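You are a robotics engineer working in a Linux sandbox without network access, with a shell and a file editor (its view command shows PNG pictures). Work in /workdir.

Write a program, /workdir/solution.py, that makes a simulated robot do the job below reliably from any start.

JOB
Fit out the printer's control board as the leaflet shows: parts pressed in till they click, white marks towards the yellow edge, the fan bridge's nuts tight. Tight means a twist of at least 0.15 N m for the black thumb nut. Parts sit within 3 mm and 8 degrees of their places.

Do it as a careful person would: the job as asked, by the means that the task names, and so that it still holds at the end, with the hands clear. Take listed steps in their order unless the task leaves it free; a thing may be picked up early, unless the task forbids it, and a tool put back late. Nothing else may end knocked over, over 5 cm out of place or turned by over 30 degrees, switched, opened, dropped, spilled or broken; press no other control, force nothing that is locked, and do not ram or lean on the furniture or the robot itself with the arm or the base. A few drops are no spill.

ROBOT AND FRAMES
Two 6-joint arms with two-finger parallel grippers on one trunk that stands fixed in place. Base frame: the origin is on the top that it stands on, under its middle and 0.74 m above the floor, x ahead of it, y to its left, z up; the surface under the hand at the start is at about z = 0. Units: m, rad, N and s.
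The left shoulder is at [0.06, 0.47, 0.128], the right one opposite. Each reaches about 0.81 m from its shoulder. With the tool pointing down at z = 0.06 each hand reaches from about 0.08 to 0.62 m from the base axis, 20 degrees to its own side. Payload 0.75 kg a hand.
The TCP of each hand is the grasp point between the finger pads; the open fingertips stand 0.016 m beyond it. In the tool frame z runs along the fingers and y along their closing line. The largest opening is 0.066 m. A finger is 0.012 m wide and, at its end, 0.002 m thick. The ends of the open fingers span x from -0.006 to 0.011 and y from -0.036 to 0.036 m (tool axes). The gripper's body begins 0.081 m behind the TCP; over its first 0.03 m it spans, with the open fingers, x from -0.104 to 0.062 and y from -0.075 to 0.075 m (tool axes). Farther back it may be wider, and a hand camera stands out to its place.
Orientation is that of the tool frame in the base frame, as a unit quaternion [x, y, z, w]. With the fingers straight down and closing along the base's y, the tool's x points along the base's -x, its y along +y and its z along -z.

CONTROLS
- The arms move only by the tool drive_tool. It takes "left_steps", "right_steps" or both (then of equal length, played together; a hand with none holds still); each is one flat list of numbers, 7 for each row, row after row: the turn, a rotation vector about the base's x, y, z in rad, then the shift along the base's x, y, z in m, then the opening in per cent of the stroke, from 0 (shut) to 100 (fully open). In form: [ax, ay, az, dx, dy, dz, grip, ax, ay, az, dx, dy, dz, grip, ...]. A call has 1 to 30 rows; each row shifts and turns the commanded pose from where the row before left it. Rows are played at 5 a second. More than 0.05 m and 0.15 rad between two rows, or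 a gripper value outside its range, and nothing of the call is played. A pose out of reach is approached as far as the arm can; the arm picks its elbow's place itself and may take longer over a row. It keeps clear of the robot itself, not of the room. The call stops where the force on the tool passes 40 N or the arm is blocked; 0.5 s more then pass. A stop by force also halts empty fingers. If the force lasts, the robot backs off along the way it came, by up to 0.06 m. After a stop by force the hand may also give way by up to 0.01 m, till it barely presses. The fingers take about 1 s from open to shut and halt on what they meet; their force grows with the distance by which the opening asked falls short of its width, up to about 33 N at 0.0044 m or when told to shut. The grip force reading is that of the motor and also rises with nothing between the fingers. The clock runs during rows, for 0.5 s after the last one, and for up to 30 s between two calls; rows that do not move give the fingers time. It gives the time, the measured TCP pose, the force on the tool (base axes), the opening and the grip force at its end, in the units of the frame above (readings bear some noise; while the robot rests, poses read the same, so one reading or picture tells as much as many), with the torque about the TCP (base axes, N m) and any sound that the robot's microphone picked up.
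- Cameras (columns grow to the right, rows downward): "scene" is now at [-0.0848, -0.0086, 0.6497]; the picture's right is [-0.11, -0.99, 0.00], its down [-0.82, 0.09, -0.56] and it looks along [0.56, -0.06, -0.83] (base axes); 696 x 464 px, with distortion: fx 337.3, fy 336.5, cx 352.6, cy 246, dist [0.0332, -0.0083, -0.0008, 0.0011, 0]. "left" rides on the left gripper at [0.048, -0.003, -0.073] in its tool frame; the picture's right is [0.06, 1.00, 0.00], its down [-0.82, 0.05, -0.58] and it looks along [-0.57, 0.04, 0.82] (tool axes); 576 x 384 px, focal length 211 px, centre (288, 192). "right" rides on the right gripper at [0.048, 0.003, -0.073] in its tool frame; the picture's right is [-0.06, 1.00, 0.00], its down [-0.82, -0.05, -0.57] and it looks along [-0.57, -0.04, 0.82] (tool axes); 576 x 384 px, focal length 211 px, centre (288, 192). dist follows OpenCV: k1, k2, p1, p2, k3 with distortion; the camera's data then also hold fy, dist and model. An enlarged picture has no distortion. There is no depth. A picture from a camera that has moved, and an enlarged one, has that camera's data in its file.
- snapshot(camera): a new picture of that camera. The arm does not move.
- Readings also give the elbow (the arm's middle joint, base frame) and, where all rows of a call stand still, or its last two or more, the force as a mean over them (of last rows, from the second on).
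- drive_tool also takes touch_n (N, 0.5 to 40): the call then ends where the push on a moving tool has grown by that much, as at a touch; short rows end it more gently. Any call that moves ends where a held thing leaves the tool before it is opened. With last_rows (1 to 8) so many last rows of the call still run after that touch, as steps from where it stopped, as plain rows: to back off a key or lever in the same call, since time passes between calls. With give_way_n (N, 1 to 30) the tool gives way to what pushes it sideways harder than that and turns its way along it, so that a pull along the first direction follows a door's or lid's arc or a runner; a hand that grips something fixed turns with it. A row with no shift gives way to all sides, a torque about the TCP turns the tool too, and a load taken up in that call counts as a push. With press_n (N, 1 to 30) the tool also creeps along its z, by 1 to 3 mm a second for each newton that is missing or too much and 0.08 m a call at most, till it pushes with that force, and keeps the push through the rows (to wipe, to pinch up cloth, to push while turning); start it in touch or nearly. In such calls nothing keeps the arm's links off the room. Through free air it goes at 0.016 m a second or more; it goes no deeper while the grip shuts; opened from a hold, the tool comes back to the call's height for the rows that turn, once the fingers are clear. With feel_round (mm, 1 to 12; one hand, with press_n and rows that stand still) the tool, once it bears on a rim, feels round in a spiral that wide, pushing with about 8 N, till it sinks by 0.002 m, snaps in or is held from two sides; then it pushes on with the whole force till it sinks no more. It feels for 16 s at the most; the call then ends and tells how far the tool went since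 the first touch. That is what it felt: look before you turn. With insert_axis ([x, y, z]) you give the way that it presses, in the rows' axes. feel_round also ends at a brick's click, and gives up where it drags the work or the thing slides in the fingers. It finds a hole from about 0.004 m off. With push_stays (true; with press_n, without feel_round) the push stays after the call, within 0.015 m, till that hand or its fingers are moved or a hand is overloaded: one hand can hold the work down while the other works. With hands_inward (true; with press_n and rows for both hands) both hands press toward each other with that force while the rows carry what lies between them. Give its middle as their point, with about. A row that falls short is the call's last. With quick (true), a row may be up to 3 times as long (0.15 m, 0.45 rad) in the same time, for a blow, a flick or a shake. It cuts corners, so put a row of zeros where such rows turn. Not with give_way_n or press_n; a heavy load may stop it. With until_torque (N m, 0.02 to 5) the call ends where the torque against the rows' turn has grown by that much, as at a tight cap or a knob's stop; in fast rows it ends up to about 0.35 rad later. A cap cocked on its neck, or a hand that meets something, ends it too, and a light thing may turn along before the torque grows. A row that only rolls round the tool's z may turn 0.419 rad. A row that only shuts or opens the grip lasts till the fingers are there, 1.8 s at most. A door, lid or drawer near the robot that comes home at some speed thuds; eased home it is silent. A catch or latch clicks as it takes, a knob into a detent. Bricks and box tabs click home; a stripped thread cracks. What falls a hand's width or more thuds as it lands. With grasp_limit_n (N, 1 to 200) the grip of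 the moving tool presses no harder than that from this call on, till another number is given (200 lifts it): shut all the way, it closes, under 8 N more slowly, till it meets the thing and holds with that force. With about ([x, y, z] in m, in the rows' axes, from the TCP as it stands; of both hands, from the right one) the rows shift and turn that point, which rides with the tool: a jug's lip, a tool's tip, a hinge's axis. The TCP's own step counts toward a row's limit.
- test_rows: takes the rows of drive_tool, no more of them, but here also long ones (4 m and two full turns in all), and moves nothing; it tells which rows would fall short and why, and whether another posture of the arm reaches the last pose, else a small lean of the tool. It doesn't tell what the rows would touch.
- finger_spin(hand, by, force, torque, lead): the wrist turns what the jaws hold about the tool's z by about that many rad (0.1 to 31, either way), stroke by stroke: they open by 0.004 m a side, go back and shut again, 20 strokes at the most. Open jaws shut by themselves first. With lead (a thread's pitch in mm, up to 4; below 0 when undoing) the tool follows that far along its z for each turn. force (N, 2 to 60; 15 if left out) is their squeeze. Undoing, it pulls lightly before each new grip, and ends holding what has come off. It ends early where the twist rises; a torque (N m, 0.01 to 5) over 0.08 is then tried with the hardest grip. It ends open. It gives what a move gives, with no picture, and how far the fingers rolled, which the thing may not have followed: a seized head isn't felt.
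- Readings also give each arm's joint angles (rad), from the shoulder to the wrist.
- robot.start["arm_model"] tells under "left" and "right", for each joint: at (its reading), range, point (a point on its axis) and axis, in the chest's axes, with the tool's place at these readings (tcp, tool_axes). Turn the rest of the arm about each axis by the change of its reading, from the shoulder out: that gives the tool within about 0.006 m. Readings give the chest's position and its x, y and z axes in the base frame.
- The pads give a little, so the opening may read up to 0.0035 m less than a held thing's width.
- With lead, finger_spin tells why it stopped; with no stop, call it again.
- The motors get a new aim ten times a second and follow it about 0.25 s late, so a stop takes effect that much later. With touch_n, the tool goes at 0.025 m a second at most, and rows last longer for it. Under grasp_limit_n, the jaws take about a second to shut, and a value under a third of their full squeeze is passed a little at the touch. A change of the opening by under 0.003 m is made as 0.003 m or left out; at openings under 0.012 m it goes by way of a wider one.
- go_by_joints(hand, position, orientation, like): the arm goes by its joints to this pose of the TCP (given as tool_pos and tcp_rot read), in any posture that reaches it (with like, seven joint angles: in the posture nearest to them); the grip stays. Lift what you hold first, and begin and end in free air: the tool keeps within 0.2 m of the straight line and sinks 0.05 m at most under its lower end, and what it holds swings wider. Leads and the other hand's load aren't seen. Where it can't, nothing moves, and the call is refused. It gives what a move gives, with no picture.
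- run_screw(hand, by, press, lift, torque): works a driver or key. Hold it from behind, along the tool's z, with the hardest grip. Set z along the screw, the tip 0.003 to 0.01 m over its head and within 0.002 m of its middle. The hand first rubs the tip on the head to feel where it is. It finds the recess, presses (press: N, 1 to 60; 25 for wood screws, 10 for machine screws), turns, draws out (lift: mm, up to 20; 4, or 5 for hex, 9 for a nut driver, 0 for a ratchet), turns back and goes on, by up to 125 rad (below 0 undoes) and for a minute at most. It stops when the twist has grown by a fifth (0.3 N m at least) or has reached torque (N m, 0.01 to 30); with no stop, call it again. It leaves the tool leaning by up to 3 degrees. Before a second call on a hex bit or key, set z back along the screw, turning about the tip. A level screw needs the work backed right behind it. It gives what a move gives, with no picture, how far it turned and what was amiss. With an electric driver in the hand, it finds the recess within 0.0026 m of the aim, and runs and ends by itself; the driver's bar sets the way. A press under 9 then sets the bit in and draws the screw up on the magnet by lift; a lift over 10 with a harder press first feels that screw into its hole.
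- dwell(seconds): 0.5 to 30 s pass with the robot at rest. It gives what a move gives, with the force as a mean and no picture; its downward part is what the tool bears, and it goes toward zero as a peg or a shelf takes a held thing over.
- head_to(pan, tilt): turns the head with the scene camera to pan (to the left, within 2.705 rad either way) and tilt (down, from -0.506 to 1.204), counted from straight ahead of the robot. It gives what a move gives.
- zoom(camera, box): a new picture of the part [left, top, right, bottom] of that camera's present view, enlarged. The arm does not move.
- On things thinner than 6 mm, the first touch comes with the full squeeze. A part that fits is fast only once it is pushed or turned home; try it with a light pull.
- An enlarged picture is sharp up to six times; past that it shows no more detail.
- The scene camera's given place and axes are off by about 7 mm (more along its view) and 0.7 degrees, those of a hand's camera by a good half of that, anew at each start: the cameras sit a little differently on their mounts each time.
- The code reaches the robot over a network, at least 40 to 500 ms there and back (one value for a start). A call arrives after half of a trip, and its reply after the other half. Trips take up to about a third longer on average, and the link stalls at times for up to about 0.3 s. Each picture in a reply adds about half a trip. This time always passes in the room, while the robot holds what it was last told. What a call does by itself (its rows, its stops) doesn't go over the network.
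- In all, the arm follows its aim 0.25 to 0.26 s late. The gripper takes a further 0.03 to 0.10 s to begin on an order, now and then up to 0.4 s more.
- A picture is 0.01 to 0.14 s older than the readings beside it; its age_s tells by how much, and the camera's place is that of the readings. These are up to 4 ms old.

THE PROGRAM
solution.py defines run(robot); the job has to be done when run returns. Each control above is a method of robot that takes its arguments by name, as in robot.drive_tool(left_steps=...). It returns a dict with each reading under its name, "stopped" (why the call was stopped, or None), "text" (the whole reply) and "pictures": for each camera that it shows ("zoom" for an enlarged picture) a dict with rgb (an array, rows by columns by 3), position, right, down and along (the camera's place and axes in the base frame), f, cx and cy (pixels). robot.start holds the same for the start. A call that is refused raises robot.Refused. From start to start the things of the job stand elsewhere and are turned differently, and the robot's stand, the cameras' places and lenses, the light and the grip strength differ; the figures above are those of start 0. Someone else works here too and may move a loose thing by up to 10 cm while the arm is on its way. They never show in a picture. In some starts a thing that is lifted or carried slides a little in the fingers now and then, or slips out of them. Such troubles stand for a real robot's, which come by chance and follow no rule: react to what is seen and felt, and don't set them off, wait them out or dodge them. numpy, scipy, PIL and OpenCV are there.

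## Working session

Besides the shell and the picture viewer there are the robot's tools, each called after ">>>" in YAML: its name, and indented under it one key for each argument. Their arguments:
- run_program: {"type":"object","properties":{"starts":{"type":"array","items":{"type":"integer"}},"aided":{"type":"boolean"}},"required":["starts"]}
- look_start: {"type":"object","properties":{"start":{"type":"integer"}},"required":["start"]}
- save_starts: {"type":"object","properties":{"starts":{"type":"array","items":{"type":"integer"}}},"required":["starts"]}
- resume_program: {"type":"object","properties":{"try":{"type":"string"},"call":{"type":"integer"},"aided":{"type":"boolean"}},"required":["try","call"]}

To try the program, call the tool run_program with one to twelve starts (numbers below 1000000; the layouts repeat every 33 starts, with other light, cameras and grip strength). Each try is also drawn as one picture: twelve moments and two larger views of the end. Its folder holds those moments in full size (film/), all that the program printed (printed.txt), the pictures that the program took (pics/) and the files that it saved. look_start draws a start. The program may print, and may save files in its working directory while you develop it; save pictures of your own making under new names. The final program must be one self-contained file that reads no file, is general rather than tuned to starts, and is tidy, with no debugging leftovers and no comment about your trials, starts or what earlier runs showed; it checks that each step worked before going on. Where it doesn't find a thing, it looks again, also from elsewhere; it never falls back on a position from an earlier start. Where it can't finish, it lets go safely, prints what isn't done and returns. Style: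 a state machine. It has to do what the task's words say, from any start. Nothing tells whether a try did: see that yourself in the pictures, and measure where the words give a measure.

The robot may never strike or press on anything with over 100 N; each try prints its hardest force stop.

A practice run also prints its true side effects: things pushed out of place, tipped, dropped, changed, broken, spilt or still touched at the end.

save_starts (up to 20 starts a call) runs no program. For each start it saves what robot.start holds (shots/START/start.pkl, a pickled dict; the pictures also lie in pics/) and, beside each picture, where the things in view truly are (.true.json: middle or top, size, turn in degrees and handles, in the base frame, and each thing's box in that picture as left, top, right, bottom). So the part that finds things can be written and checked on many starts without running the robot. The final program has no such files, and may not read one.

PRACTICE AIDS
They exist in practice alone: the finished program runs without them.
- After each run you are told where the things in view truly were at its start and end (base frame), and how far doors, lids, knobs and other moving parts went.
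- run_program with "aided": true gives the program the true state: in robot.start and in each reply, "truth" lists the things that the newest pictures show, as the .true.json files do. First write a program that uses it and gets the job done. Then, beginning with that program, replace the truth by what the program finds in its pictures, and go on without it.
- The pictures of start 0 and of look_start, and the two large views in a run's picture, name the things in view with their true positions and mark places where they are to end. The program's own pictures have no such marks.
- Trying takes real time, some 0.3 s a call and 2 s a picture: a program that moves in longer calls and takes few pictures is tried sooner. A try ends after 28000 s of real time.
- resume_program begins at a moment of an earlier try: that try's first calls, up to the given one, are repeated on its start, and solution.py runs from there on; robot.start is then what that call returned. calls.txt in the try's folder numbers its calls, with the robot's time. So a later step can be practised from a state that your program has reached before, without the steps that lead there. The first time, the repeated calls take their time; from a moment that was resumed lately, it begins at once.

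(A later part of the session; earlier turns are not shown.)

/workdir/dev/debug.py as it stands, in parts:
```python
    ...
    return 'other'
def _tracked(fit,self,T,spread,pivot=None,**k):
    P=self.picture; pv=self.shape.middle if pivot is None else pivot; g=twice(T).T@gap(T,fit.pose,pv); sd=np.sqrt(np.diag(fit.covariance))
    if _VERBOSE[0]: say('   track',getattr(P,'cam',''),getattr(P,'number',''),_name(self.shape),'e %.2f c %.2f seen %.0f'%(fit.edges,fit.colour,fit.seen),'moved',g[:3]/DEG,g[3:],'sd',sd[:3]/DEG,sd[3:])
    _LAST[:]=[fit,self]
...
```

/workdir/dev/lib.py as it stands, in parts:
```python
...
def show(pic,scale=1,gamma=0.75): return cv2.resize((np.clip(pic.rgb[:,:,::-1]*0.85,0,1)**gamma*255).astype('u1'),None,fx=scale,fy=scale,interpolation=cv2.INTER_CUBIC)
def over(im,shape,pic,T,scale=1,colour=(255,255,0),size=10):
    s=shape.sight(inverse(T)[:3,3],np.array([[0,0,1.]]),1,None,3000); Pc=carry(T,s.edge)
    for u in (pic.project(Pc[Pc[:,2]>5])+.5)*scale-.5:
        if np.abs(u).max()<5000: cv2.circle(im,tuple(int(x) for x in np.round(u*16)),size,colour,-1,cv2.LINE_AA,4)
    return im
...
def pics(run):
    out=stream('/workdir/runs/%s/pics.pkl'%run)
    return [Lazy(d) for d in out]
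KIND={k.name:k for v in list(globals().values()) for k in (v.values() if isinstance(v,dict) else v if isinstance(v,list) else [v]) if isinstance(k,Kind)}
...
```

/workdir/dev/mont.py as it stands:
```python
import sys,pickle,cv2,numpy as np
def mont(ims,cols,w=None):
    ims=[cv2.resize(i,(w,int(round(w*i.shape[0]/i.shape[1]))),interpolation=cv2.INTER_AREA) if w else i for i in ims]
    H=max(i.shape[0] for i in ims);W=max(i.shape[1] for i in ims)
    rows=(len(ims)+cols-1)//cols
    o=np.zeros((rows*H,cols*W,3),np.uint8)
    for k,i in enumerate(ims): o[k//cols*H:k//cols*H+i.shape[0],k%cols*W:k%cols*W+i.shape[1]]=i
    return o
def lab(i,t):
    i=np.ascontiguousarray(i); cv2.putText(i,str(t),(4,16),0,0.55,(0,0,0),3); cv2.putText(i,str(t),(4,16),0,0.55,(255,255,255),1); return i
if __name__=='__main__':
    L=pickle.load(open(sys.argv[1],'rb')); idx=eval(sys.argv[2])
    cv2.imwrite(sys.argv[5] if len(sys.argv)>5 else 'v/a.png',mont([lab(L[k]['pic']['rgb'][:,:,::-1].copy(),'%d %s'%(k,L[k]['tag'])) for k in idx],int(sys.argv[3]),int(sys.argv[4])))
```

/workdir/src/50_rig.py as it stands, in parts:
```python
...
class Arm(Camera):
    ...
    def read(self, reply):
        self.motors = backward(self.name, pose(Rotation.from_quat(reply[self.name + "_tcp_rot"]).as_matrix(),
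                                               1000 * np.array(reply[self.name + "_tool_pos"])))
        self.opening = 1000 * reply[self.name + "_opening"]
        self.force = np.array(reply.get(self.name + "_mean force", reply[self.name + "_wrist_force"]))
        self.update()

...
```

```bash
cd /workdir; sed -i 's/def _tracked(fit,self,T,spread,pivot=None,\*\*k)/def _tracked(fit,self,T,spread,pivot=None,*a,**k)/' dev/debug.py; cut -c1-260 runs/026_start1/log.txt; for s in 4 2 3; do grep -v STATE runs/026_start$s/log.txt | cut -c1-200 | tail -n +2; done; ls runs/026_start4
```

```text
[   0 #0] STATE prepare gold driver cpu 1
[  42 #21]   grip left 60.0 -> 60.1
[  43 #23]   grip left 22.0 -> 22.0
[  76 #39]   grip right 60.0 -> 60.1
[  77 #41]   grip right 22.0 -> 22.0
[  77 #50]  survey black(191,-402):116 black(190,-213):110 gold(222,-661):331 black(190,-335):135 blue(204,-211):278 green(61,-328):384 green(279,-143):400 green(312,-73):32 orange(140,-229):530 teal(256,-363):478 black(279,-85):938 black(364,320):92 gold(343,
[  77 #50] STATE locate_bridge gold driver cpu 6
[  83 #52]  bridge Spot(colour='black', at=array([465.92, 247.11,  10.  ]), area=1762.0) e 0.80 c 0.98 [array([448.8 , 270.75,  18.64])]
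[  83 #52] saved 18
[  83 #52] STATE begin_part gold driver cpu 6
[  83 #52] STATE find gold driver cpu 6
[  83 #52]  examine Spot(colour='gold', at=array([343.42, 177.53,  10.  ]), area=313.0)
[  86 #54]  examine Spot(colour='gold', at=array([ 338.14, -181.39,   10.  ]), area=260.0)
[  94 #57]   locate gold driver e 0.36 c 0.81 seen 136 score 203 [ 345.6  -171.43   -3.7 ] tilt 22
[  94 #57]   locate yellow fuse e 0.75 c 0.94 seen 97 score 348 [ 339.47 -181.73   15.31] tilt 92
[  94 #57]  examine Spot(colour='gold', at=array([328.73, 125.75,  10.  ]), area=165.0)
[ 102 #60]   locate gold driver e 0.63 c 0.58 seen 326 score 302 [318.08 122.85  12.39] tilt 81
[ 102 #60]   locate yellow fuse e 0.41 c 0.86 seen 114 score 26 [320.28 121.12  10.96] tilt 98
[ 102 #60] STATE pick gold driver cpu 8
[ 102 #60]  first grasp left z [ 0.    0.97 -0.26] y [1. 0. 0.] tip [ 0.   -2.67 -0.3 ] w 21.4 c 1.49 lean 20
[ 110 #63]   watch left gold driver BAD e 0.40 c 0.74 seen 319 sure 37  moved [-1.46 -6.87  5.48] [-1.44 -0.85 -4.06]
[ 112 #64] TROUBLE the gold driver is not where it was
[ 112 #64] STATE recover gold driver cpu 9
[ 114 #66] STATE find gold driver cpu 9
[ 116 #68]  look around [318.08 122.85  10.  ]
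[ 123 #77]  survey gold(350,-621):31 orange(291,-610):27 black(190,-381):110 black(190,-335):126 black(190,-212):129 blue(204,-211):278 green(61,-328):385 green(279,-143):389 green(312,-73):28 orange(140,-229):530 teal(256,-363):481 black(279,-85):936 black(36
[ 123 #77]  examine Spot(colour='gold', at=array([328.73, 125.75,  10.  ]), area=165.0)
[ 130 #79]   locate gold driver e 0.55 c 0.14 seen 323 score 59 [312.91 123.4   15.84] tilt 115
[ 130 #79]   locate yellow fuse e 0.44 c 0.46 seen 40 score -2 [316.78 129.53   9.72] tilt 67
[ 134 #81]  look around [333.89 120.52  10.63]
[ 136 #83]  look around [459.22  41.04  11.43]
[ 136 #83]  examine Spot(colour='gold', at=array([465.  , -64.39,  10.  ]), area=38.0)
[ 146 #86]   locate gold driver e 0.14 c 0.43 seen 176 score -173 [464.87 -50.87  19.08] tilt 166
[ 146 #86]   locate yellow fuse e 0.19 c 0.52 seen 38 score -29 [466.22 -43.82   8.18] tilt 91
[ 146 #86]  examine Spot(colour='gold', at=array([ 332.63, -404.01,   10.  ]), area=135.0)
[ 154 #90]  look around [334.27 -49.37  73.95]
[ 154 #90]  examine Spot(colour='gold', at=array([ 84.25, 311.74,  10.  ]), area=33.0)
[ 165 #95]  look around [130. 120.  10.]
[ 165 #95]  examine Spot(colour='gold', at=array([ 149.91, -236.9 ,   10.  ]), area=63.0)
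[ 178 #101]  look around [400. 330.  10.]
[ 182 #103]  look around [170. 330.  10.]
[ 189 #106]  look around [ 459.96 -138.96   11.76]
[ 189 #106]  examine Spot(colour='gold', at=array([467.36, -33.34,  10.  ]), area=36.0)
[ 192 #108]   locate gold driver e 0.17 c 0.42 seen 196 score -162 [466.07 -53.3   14.52] tilt 170
[ 192 #108]   locate yellow fuse e 0.15 c 0.51 seen 32 score -26 [463.73 -56.37  10.46] tilt 97
[ 192 #108]  examine Spot(colour='gold', at=array([ 349.67, -621.  ,   10.  ]), area=31.0)
[ 200 #111]   locate gold driver e 0.16 c 0.96 seen 157 score -8 [ 347.48 -628.2     6.99] tilt 39
[ 200 #111]   locate yellow fuse e 0.20 c 1.00 seen 49 score 57 [ 342.97 -627.77    8.67] tilt 16
[ 205 #113]  look around [ 130. -120.   10.]
[ 205 #113]  examine Spot(colour='gold', at=array([270.89,  50.69,  71.  ]), area=37.0)
[ 214 #116]   locate gold driver e 0.28 c 0.46 seen 173 score -44 [271.29  41.15  61.07] tilt 123
[ 214 #116]   locate yellow fuse e 0.74 c 0.96 seen 56 score 199 [268.4   49.95  65.28] tilt 25
[ 219 #118]  look around [560. 330.  10.]
[ 219 #118]  examine Spot(colour='gold', at=array([312.52, 120.11,  10.  ]), area=222.0)
[ 223 #120]   locate gold driver e 0.75 c 0.70 seen 369 score 658 [315.5  126.09  17.13] tilt 96
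[ 223 #120]   locate yellow fuse e 0.36 c 0.96 seen 102 score 134 [318.83 118.84   7.37] tilt 63
[ 223 #120] STATE pick gold driver cpu 24
[ 223 #120]  first grasp left z [0. 1. 0.] y [1. 0. 0.] tip [0.  4.3 2.3] w 21.4 c 1.23 lean 6
[ 229 #123]   watch left gold driver OK e 0.87 c 0.87 seen 335 sure 307  moved [ 1.   -0.08  0.24] [0.12 0.18 0.06]
[ 230 #124]   settled True [ 0.27  0.01  0.15 -0.64 -0.13  0.2 ]
[ 235 #128]   settled True [-0.31 -0.02  0.04  0.86  0.18  0.07]
[ 236 #129]   grip left 0.0 -> 20.4
[ 238 #130] STATE inspect gold driver cpu 24
[ 238 #131]   watch left gold driver OK e 0.89 c 0.89 seen 319 sure 307  moved [-0.05  0.55  1.03] [ 0.09 -0.79  0.73]
[ 238 #131]  next grasp z [ 0.  0. -1.] y [ 0. -1.  0.] tip [-0.4  0.   8.4] w 12.9 c 0.10 | held z [0.02 1.   0.  ] y [ 1.   -0.02  0.01] tip [0.03 5.17 2.44] w 21.6 c 0.00
[ 238 #131] STATE hand_over gold driver cpu 24
[ 238 #131]  meeting [153.96  99.12 111.6 ] [-0.86  0.09  2.34 -1.53  1.04 -1.13]
[ 254 #136]   watch right gold driver OK e 0.81 c 0.93 seen 108 sure 307  moved [ 0.16  0.23 -0.52] [-0.25  0.42 -1.26]
[ 254 #136]   settled True [ 0.31  0.1  -0.38  0.06 -0.87 -0.27]
[ 259 #140]   settled False [-0.33  0.13  0.08 -0.28  1.83 -0.29]
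[ 260 #141]   grip right 0.0 -> 11.8
[ 261 #142]   grip left 30.5 -> 30.2
[ 263 #143] STATE inspect gold driver cpu 25
[ 263 #144]   watch right gold driver OK e 0.73 c 0.94 seen 137 sure 307  moved [0.29 0.9  0.32] [-0.33  0.17 -0.93]
[ 263 #144]  next grasp None | held z [ 0.01 -0.   -1.  ] y [-0.01 -1.    0.  ] tip [-0.98 -0.06 10.  ] w 13.0 c 0.00
[ 263 #144] STATE insert gold driver cpu 25
[ 278 #149]   watch right gold driver OK e 0.69 c 0.88 seen 137 sure 307  moved [-0.24 -0.31 -0.16] [-0.03 -0.06 -0.08]
[  53 #23]   grip left 22.0 -> 22.0
[  88 #39]   grip right 60.0 -> 60.1
[  90 #41]   grip right 22.0 -> 22.0
[  90 #50]  survey black(195,-334):144 gold(340,-597):62 black(195,-389):153 black(194,-257):168 blue(222,-341):274 gold(205,-304):263 green(100,-258):420 green(284,-142):376 teal(260,-362):459 gold(1
[  98 #52]  bridge Spot(colour='black', at=array([415.99, 268.04,  10.  ]), area=1443.0) e 0.75 c 0.97 [array([412.23, 234.87,  12.27])]
[  98 #52] saved 18
[  98 #52]  examine Spot(colour='blue', at=array([ 221.73, -341.16,   10.  ]), area=274.0)
[ 106 #55]   locate blue driver e 0.39 c 0.82 seen 136 score 185 [ 223.34 -336.55   -2.03] tilt 32
[ 106 #55]   locate processor e 0.42 c 0.64 seen 194 score 135 [ 219.09 -337.17    7.88] tilt 103
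[ 106 #55]   locate blue fuse e 0.84 c 0.98 seen 106 score 389 [ 218.05 -338.35   14.45] tilt 92
[ 106 #55]  examine Spot(colour='blue', at=array([352.23,  96.78,  10.  ]), area=200.0)
[ 114 #58]   locate blue driver e 0.72 c 0.64 seen 368 score 536 [338.14  96.86  14.57] tilt 100
[ 114 #58]   locate processor e 0.40 c 0.57 seen 146 score -5 [344.22  94.62  13.74] tilt 90
[ 114 #58]   locate blue fuse e 0.48 c 0.98 seen 102 score 113 [341.8  94.1   4.3] tilt 98
[ 114 #58] TROUBLE there is no way to take the blue driver
[ 118 #60] TROUBLE there is no way to take the blue driver
[ 121 #62] TROUBLE there is no way to take the blue driver
[  41 #22]   grip left 22.0 -> 22.0
[  76 #39]   grip right 60.0 -> 60.0
[  78 #41]   grip right 22.0 -> 22.0
[  78 #50]  survey gold(218,-610):315 gold(120,-226):224 green(86,-164):374 green(296,-98):689 orange(214,-230):551 orange(149,-127):531 black(107,230):552 black(332,303):187 black(234,366):825 gold(2
[  85 #52]  bridge Spot(colour='black', at=array([448.62, 250.07,  10.  ]), area=1730.0) e 0.87 c 1.00 [array([445.78, 276.76,  15.25])]
[  85 #52] saved 18
[  85 #52]  examine Spot(colour='black', at=array([277.15, -87.59,  10.  ]), area=799.0)
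[  93 #55]   locate relay e 0.62 c 0.62 seen 21 score 17 [288.53 -98.39  15.34] tilt 122
[  93 #55]   locate thumb nut e 0.00 c 0.00 seen 0 score 0 [286.73 -93.76  18.2 ] tilt 125
[  93 #55] TROUBLE there is no way to take the relay
[  96 #57] TROUBLE there is no way to take the relay
[  98 #59] TROUBLE there is no way to take the relay
[  46 #23]   grip left 22.0 -> 21.9
[  80 #39]   grip right 60.0 -> 60.0
[  81 #41]   grip right 22.0 -> 21.9
[  81 #50]  survey black(188,-258):180 gold(217,-612):321 black(188,-333):143 black(189,-169):171 blue(202,-223):262 gold(205,-368):332 gold(222,-266):183 green(189,-429):378 green(109,-190):389 orang
[  88 #52]  bridge Spot(colour='black', at=array([440.84, 213.56,  10.  ]), area=1768.0) e 0.73 c 0.93 [array([434.66, 239.95,  19.72])]
[  88 #52] saved 18
[  88 #52]  examine Spot(colour='teal', at=array([ 252.77, -314.18,   10.  ]), area=406.0)
[  94 #55]   locate stick e 0.60 c 0.53 seen 63 score 48 [ 239.57 -294.11   23.07] tilt 155
[  98 #64]  survey black(188,-258):180 gold(218,-612):339 black(188,-334):150 black(189,-181):249 blue(202,-223):262 gold(204,-369):392 gold(223,-265):202 green(190,-429):384 green(109,-190):387 orang
[  98 #64]  examine Spot(colour='teal', at=array([610.22, 742.22,  10.  ]), area=573.0)
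[ 105 #66]  look around [461.57  85.64  10.84]
[ 105 #66]  examine Spot(colour='teal', at=array([605.87, 653.78,  10.  ]), area=265.0)
[ 110 #67]  examine Spot(colour='teal', at=array([656.83, 753.35,  10.  ]), area=422.0)
[ 110 #67]  examine Spot(colour='teal', at=array([550.58, 699.62,  10.  ]), area=233.0)
[ 112 #69]   locate stick e 0.55 c 1.00 seen 125 score 288 [573.49 710.24   9.93] tilt 104
[ 112 #69] TROUBLE there is no way to take the stick
[ 115 #71] TROUBLE there is no way to take the stick
[ 117 #73] TROUBLE there is no way to take the stick
calls.pkl
calls.txt
film
film.png
log.txt
pics
pics.pkl
printed.txt
solution.py
state_18.pkl
```

```bash
cd /workdir; cat > /tmp/a.py <<'E'
exec(open('/workdir/dev/lib.py').read())
ims=[]
for run,ns in (('026_start1',(60,63,79,116,120,123,131,136,144,149)),('026_start4',(58,)),('026_start2',(55,)),('026_start3',(55,69))):
    done=set()
    for d in pics(run):
        if d['n'] in ns and 'T' in d and d['n'] not in done:
            done.add(d['n']); P=d['P']; ims.append(lab(over(show(P),KIND[d['kind']].shape,P,d['T']),'%s #%d %s'%(run[-1],d['n'],d['tag'])))
for run,f in (('026_start1','054'),):
    for g in glob.glob('/workdir/runs/%s/pics/*.png'%run): print(g[-14:],end=' ')
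cv2.imwrite('/workdir/v/a.png',mont(ims,4,440))
E
python3 /tmp/a.py
```

```text
s/106_zoom.png /139_right.png s/075_zoom.png s/100_left.png s/151_zoom.png s/127_left.png s/057_zoom.png s/133_zoom.png s/147_zoom.png /000_scene.png s/109_zoom.png s/102_left.png s/005_zoom.png s/091_zoom.png /006_scene.png s/117_left.png s/000_left.png s/071_zoom.png s/089_zoom.png s/090_zoom.png s/022_zoom.png s/143_zoom.png s/067_zoom.png /111_right.png s/061_zoom.png s/045_zoom.png s/092_zoom.png s/051_zoom.png s/040_zoom.png s/165_zoom.png s/037_zoom.png s/064_zoom.png s/056_zoom.png /000_right.png s/014_zoom.png /033_right.png s/060_zoom.png /131_right.png s/145_left.png s/121_zoom.png s/098_zoom.png s/079_zoom.png s/055_zoom.png s/042_zoom.png s/174_zoom.png s/059_zoom.png s/047_zoom.png s/085_left.png s/094_zoom.png s/115_zoom.png s/053_zoom.png s/137_zoom.png s/095_zoom.png s/009_left.png s/159_zoom.png s/088_zoom.png s/058_zoom.png s/024_zoom.png /004_scene.png s/010_zoom.png s/093_zoom.png s/180_zoom.png s/028_zoom.png s/017_zoom.png s/034_zoom.png s/054_zoom.png s/019_zoom.png s/125_left.png s/031_zoom.png 
```

View /workdir/v/a.png

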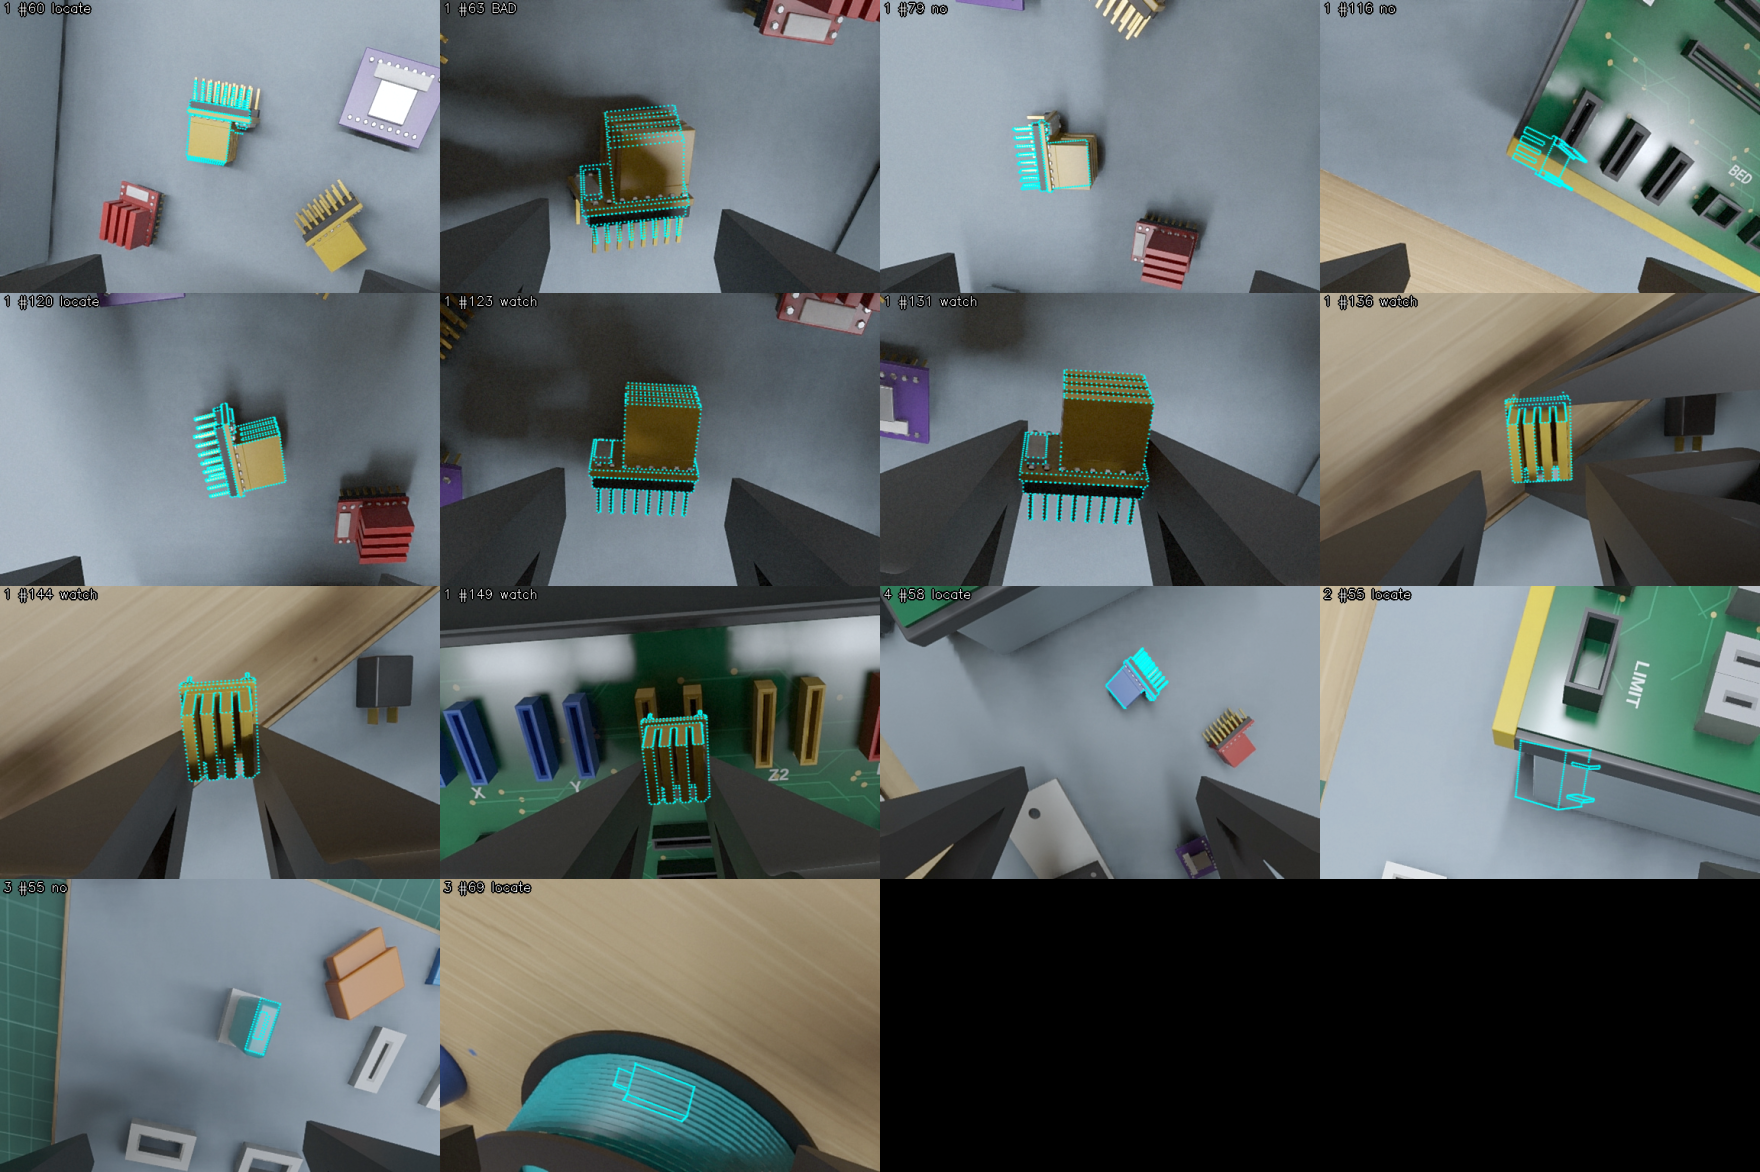

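```bash
cd /workdir && wc -l src/*.py dev/*.py && cat src/10_geometry.py src/20_shapes.py
```

```text
   114 src/10_geometry.py
   145 src/20_shapes.py
   391 src/30_vision.py
   192 src/35_things.py
    79 src/40_kinematics.py
   193 src/50_rig.py
    73 src/55_calibration.py
   126 src/60_room.py
    65 src/65_spots.py
   184 src/70_survey.py
   151 src/75_finder.py
   279 src/80_planner.py
   284 src/90_job.py
    31 dev/basic.py
     4 dev/build.py
    36 dev/cal1.py
   134 dev/core0.py
   126 dev/debug.py
    51 dev/fit3.py
    40 dev/fitboard.py
    11 dev/fitboard2.py
    19 dev/fitboard3.py
     9 dev/fitboard4.py
    24 dev/fitfinger.py
    23 dev/fitparts.py
    19 dev/fitparts2.py
    78 dev/h3.py
    34 dev/lib.py
   123 dev/models.py
    13 dev/mont.py
    11 dev/stat.py
    22 dev/x1.py
    25 dev/x2.py
    87 dev/x3.py
    18 dev/x4.py
    14 dev/x5.py
     5 dev/x6.py
  3233 total
"""Fits out the printer's control board as its leaflet shows.

Every part is found in the pictures by matching a solid model of it, picked up as it lies, passed
from hand to hand till it is held from its top, steered over its socket by the hand's camera and
pressed home. Lengths are in mm, angles in rad; a pose is a 4 x 4 matrix.
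"""
import functools
import itertools
import os
from dataclasses import dataclass, field

os.environ.setdefault("OPENBLAS_NUM_THREADS", "1")

import cv2
import numpy as np
from scipy.spatial import ConvexHull
from scipy.spatial.transform import Rotation

cv2.setNumThreads(1)
RANDOM = np.random.default_rng(0)
X, Y, Z = np.eye(3)
DEG = np.pi / 180


# ---------------------------------------------------------------------------------------------
# Geometry
# ---------------------------------------------------------------------------------------------

def turn(vector):
    """Rotation matrix of a rotation vector."""
    return cv2.Rodrigues(np.asarray(vector, float))[0]


def turn_vector(R):
    """Rotation vector of a rotation matrix."""
    return Rotation.from_matrix(R).as_rotvec()


def angle_between(A, B):
    """Angle between the orientations of two poses."""
    return float(np.arccos(np.clip((np.sum(A[:3, :3] * B[:3, :3]) - 1) / 2, -1, 1)))


def pose(R=None, at=(0, 0, 0)):
    T = np.eye(4)
    if R is not None:
        T[:3, :3] = R
    T[:3, 3] = at
    return T


def shift(by):
    return pose(None, by)


def inverse(T):
    return pose(T[:3, :3].T, -T[:3, :3].T @ T[:3, 3])


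def carry(T, points):
    """The points, moved by the pose."""
    return np.asarray(points, float) @ T[:3, :3].T + T[:3, 3]


def nudge(step, pivot):
    """Pose that turns by step[:3] about the pivot and shifts by step[3:]."""
    R = turn(step[:3])
    return pose(R, pivot - R @ pivot + step[3:])


def gap(A, B, point=(0, 0, 0)):
    """Turn and shift that take pose A to pose B, the shift taken at a point that rides on them."""
    return np.r_[turn_vector(B[:3, :3] @ A[:3, :3].T), carry(B, point) - carry(A, point)]


def lever(arm):
    """Matrix that takes a turn and shift at one point to the turn and shift at a point `arm` away from it."""
    M = np.eye(6)
    M[3:, :3] = np.cross(arm, np.eye(3))
    return M


def twice(R):
    """A rotation, applied to both the turn and the shift of a small move."""
    return np.kron(np.eye(2), R[:3, :3])


def unit(v):
    v = np.asarray(v, float)
    return v / (np.linalg.norm(v, axis=-1, keepdims=True) + 1e-12)


def norm(v):
    return float(np.linalg.norm(v))


def frame(z, y):
    """Orientation with this z axis, and its y axis as near to y as can be."""
    z = unit(z)
    x = unit(np.cross(y, z))
    return np.c_[x, np.cross(z, x), z]


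def facing(z):
    """Some orientation with this z axis."""
    return frame(z, X if abs(unit(z)[0]) < 0.8 else Y)


def align(a, b):
    """Smallest rotation that takes direction a to direction b."""
    axis = np.cross(unit(a), unit(b))
    return turn(unit(axis) * np.arctan2(norm(axis), unit(a) @ unit(b)))


# ---------------------------------------------------------------------------------------------
# Solid models
# ---------------------------------------------------------------------------------------------

# Hue in degrees, its spread, and the saturation from which the colour counts.
HUES = {"red": (0, 12, 0.36), "orange": (26, 8, 0.48), "gold": (47, 9, 0.48), "green": (134, 12, 0.33),
        "board": (146, 16, 0.33), "teal": (182, 11, 0.48), "blue": (216, 15, 0.42), "purple": (268, 20, 0.3)}
COLOURS = list(HUES) + ["black", "white", "metal"]


def block(x, y, z, colour, rounding=0.0):
    """A box; each of x, y, z is a (from, to) pair, or a width about zero."""
    spans = [(-s / 2, s / 2) if np.isscalar(s) else s for s in (x, y, z)]
    return np.array(list(itertools.product(*spans)), float), colour, rounding


def about(middle, width):
    return middle - width / 2, middle + width / 2


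def column(x, y, radius, z, colour, sides=12, phase=0.0):
    angles = phase + np.arange(sides) * 2 * np.pi / sides
    return np.array([[x + radius * np.cos(a), y + radius * np.sin(a), h] for a in angles for h in z]), colour, 0.0


@dataclass
class Sight:
    """What an eye sees of a shape: points on its edges and points on its faces."""
    edge: np.ndarray
    tangent: np.ndarray
    edge_weight: np.ndarray
    face: np.ndarray
    colour: np.ndarray
    face_area: float
    index: np.ndarray


class Shape:
    """A union of convex solids, each given as (corners, colour, radius of its edges)."""

    def __init__(self, solids, spacing=1.0):
        self.solids, self.spacing = solids, spacing
        planes, self.first, colours, samples, offset = [], [], [], [], 0
        for corners, colour, rounding in solids:
            faces = ConvexHull(corners).equations
            faces = faces[np.unique(np.round(faces, 5), axis=0, return_index=True)[1]]
            on = np.abs(corners @ faces[:, :3].T + faces[:, 3]) < 1e-4
            for a, b in itertools.combinations(range(len(faces)), 2):
                ends = np.flatnonzero(on[:, a] & on[:, b])
                if len(ends) == 2:
                    n = int(norm(corners[ends[0]] - corners[ends[1]]) / spacing + 0.45)
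                    samples += [(*(ends + offset), len(planes) + a, len(planes) + b, (k + 0.5) / n, rounding)
                                for k in range(n)]
            self.first.append(len(planes))
            planes += list(faces)
            colours += [COLOURS.index(colour)] * len(faces)
            offset += len(corners)
        samples = np.array(samples)
        self.planes, self.plane_colour = np.array(planes), np.array(colours)
        self.owner = np.repeat(np.arange(len(solids)), np.diff(self.first + [len(planes)]))
        self.corners = np.vstack([solid[0] for solid in solids])
        self.ends, self.sides = samples[:, :2].astype(int), samples[:, 2:4].astype(int)
        self.share, self.rounding = samples[:, 4:5], samples[:, 5]
        start, end = self.corners[self.ends[:, 0]], self.corners[self.ends[:, 1]]
        self.points, self.tangents = start + self.share * (end - start), unit(end - start)
        self.hull = self.corners[ConvexHull(self.corners).vertices]
        self.low, self.high = self.hull.min(0), self.hull.max(0)
        self.middle = (self.low + self.high) / 2
        self.radius = float(np.linalg.norm(self.hull - self.middle, axis=1).max())
        self.templates = {}
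        spans = list(zip(self.first, self.first[1:] + [len(planes)]))
        self.spans, most = spans, max(b - a for a, b in spans)
        self.walls = np.array([self.planes[np.resize(np.arange(a, b), most)] for a, b in spans], "f").transpose(1, 0, 2)

    def distance(self, points):
        """How far points lie outside the shape, at least; below zero they are inside."""
        flat = np.reshape(points, (-1, 3)).astype("f")
        heights = self.walls[..., :3] @ flat.T + self.walls[..., 3:]
        return heights.max(0).min(0).reshape(np.shape(points)[:-1])

    def cast(self, eye, rays):
        """For rays from the eye: how many ray lengths away they hit, and which plane (-1: none)."""
        slope = self.planes[:, :3].astype("f") @ rays.T.astype("f")
        slope[slope == 0] = 1e-9
        t = -(self.planes[:, :3] @ eye + self.planes[:, 3]).astype("f")[:, None] / slope
        entering = slope < 0
        t_in, t_out = np.where(entering, t, -np.inf), np.where(entering, np.inf, t)
        enter = np.array([t_in[a:b].max(0) for a, b in self.spans])
        leave = np.array([t_out[a:b].min(0) for a, b in self.spans])
        enter[(enter >= leave) | (enter <= 0)] = np.inf
        depth = enter.min(0)
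        hit = (t_in == depth) & (self.owner[:, None] == enter.argmin(0))
        return depth, np.where(np.isfinite(depth), hit.argmax(0), -1)

    def sight(self, eye, rays, area, wanted=None, most=700):
        """Visible edge points and, where the rays hit, face points; `wanted` filters both."""
        towards = self.points - eye
        distance = np.linalg.norm(towards, axis=1)
        towards /= distance[:, None]
        na, nb = self.planes[self.sides[:, 0], :3], self.planes[self.sides[:, 1], :3]
        front_a, front_b = (na * towards).sum(1) < 0, (nb * towards).sum(1) < 0
        outline = front_a != front_b
        length = np.sqrt(np.maximum(0, 1 - (self.tangents * towards).sum(1) ** 2))
        k = np.flatnonzero((front_a | front_b) & (outline | ((na * nb).sum(1) < 0.8)) & (length > 0.3))
        if wanted is not None:
            k = k[wanted(self.points[k])]
        thinning = max(1.0, len(k) / most)
        k = k[(np.arange(int(len(k) / thinning)) * thinning).astype(int)]
        out = (na + nb)[k]
        across = unit(np.cross(self.tangents[k], towards[k]))
        across *= np.sign((out * across).sum(1) + 1e-9)[:, None]
        probes = [(self.points[k] + side * across - eye) / distance[k, None] for side in (-0.12, 0.12)]
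        depth, plane = self.cast(eye, np.vstack(probes + [rays]))
        n = len(k)
        inner, outer, hit = plane[:n], plane[n:2 * n], plane[2 * n:] >= 0
        own = self.owner[self.sides[k, 0]]
        seen = np.minimum(depth[:n], depth[n:2 * n]) > distance[k] - 1.0
        seen &= ((inner >= 0) & (self.owner[inner] == own)) | ((outer >= 0) & (self.owner[outer] == own))
        alike = (inner >= 0) & (outer >= 0) & (self.plane_colour[inner] == self.plane_colour[outer])
        seen &= ~(alike & ((self.planes[inner, :3] * self.planes[outer, :3]).sum(1) > 0.9))
        inset = np.where(outline[k, None], (np.maximum((out * across).sum(1), 1) - 1)[:, None] * across, 0.29 * out)
        edge = self.points[k] - self.rounding[k, None] * inset
        weight = np.where(alike, 0.45, 1.0) * length[k] * self.spacing * thinning
        face, colour = eye + rays[hit] * depth[2 * n:][hit, None], self.plane_colour[plane[2 * n:][hit]]
        if wanted is not None and len(face):
            keep = wanted(face)
            face, colour = face[keep], colour[keep]
        return Sight(edge[seen], self.tangents[k][seen], weight[seen], face, colour, area, k[seen])

    def rays_from(self, eye, count):
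        """A grid of about `count` rays over the shape, and the area that each stands for."""
        R = facing(self.middle - eye)
        distance = norm(self.middle - eye)
        local = (self.hull - eye) @ R
        spread = local[:, :2] / local[:, 2:] * distance
        return ray_grid(spread.min(0), spread.max(0), distance, count, R)


def ray_grid(low, high, distance, count, R):
    """Rays through a rectangle at this distance along R's z axis, on a staggered grid."""
    k = np.arange(count) + 0.5
    grid = low + np.c_[k / count, (k * 0.6180339887) % 1] * (high - low)
    return unit(np.c_[grid, np.full(count, distance)]) @ R.T, float(np.prod(high - low)) / count
```

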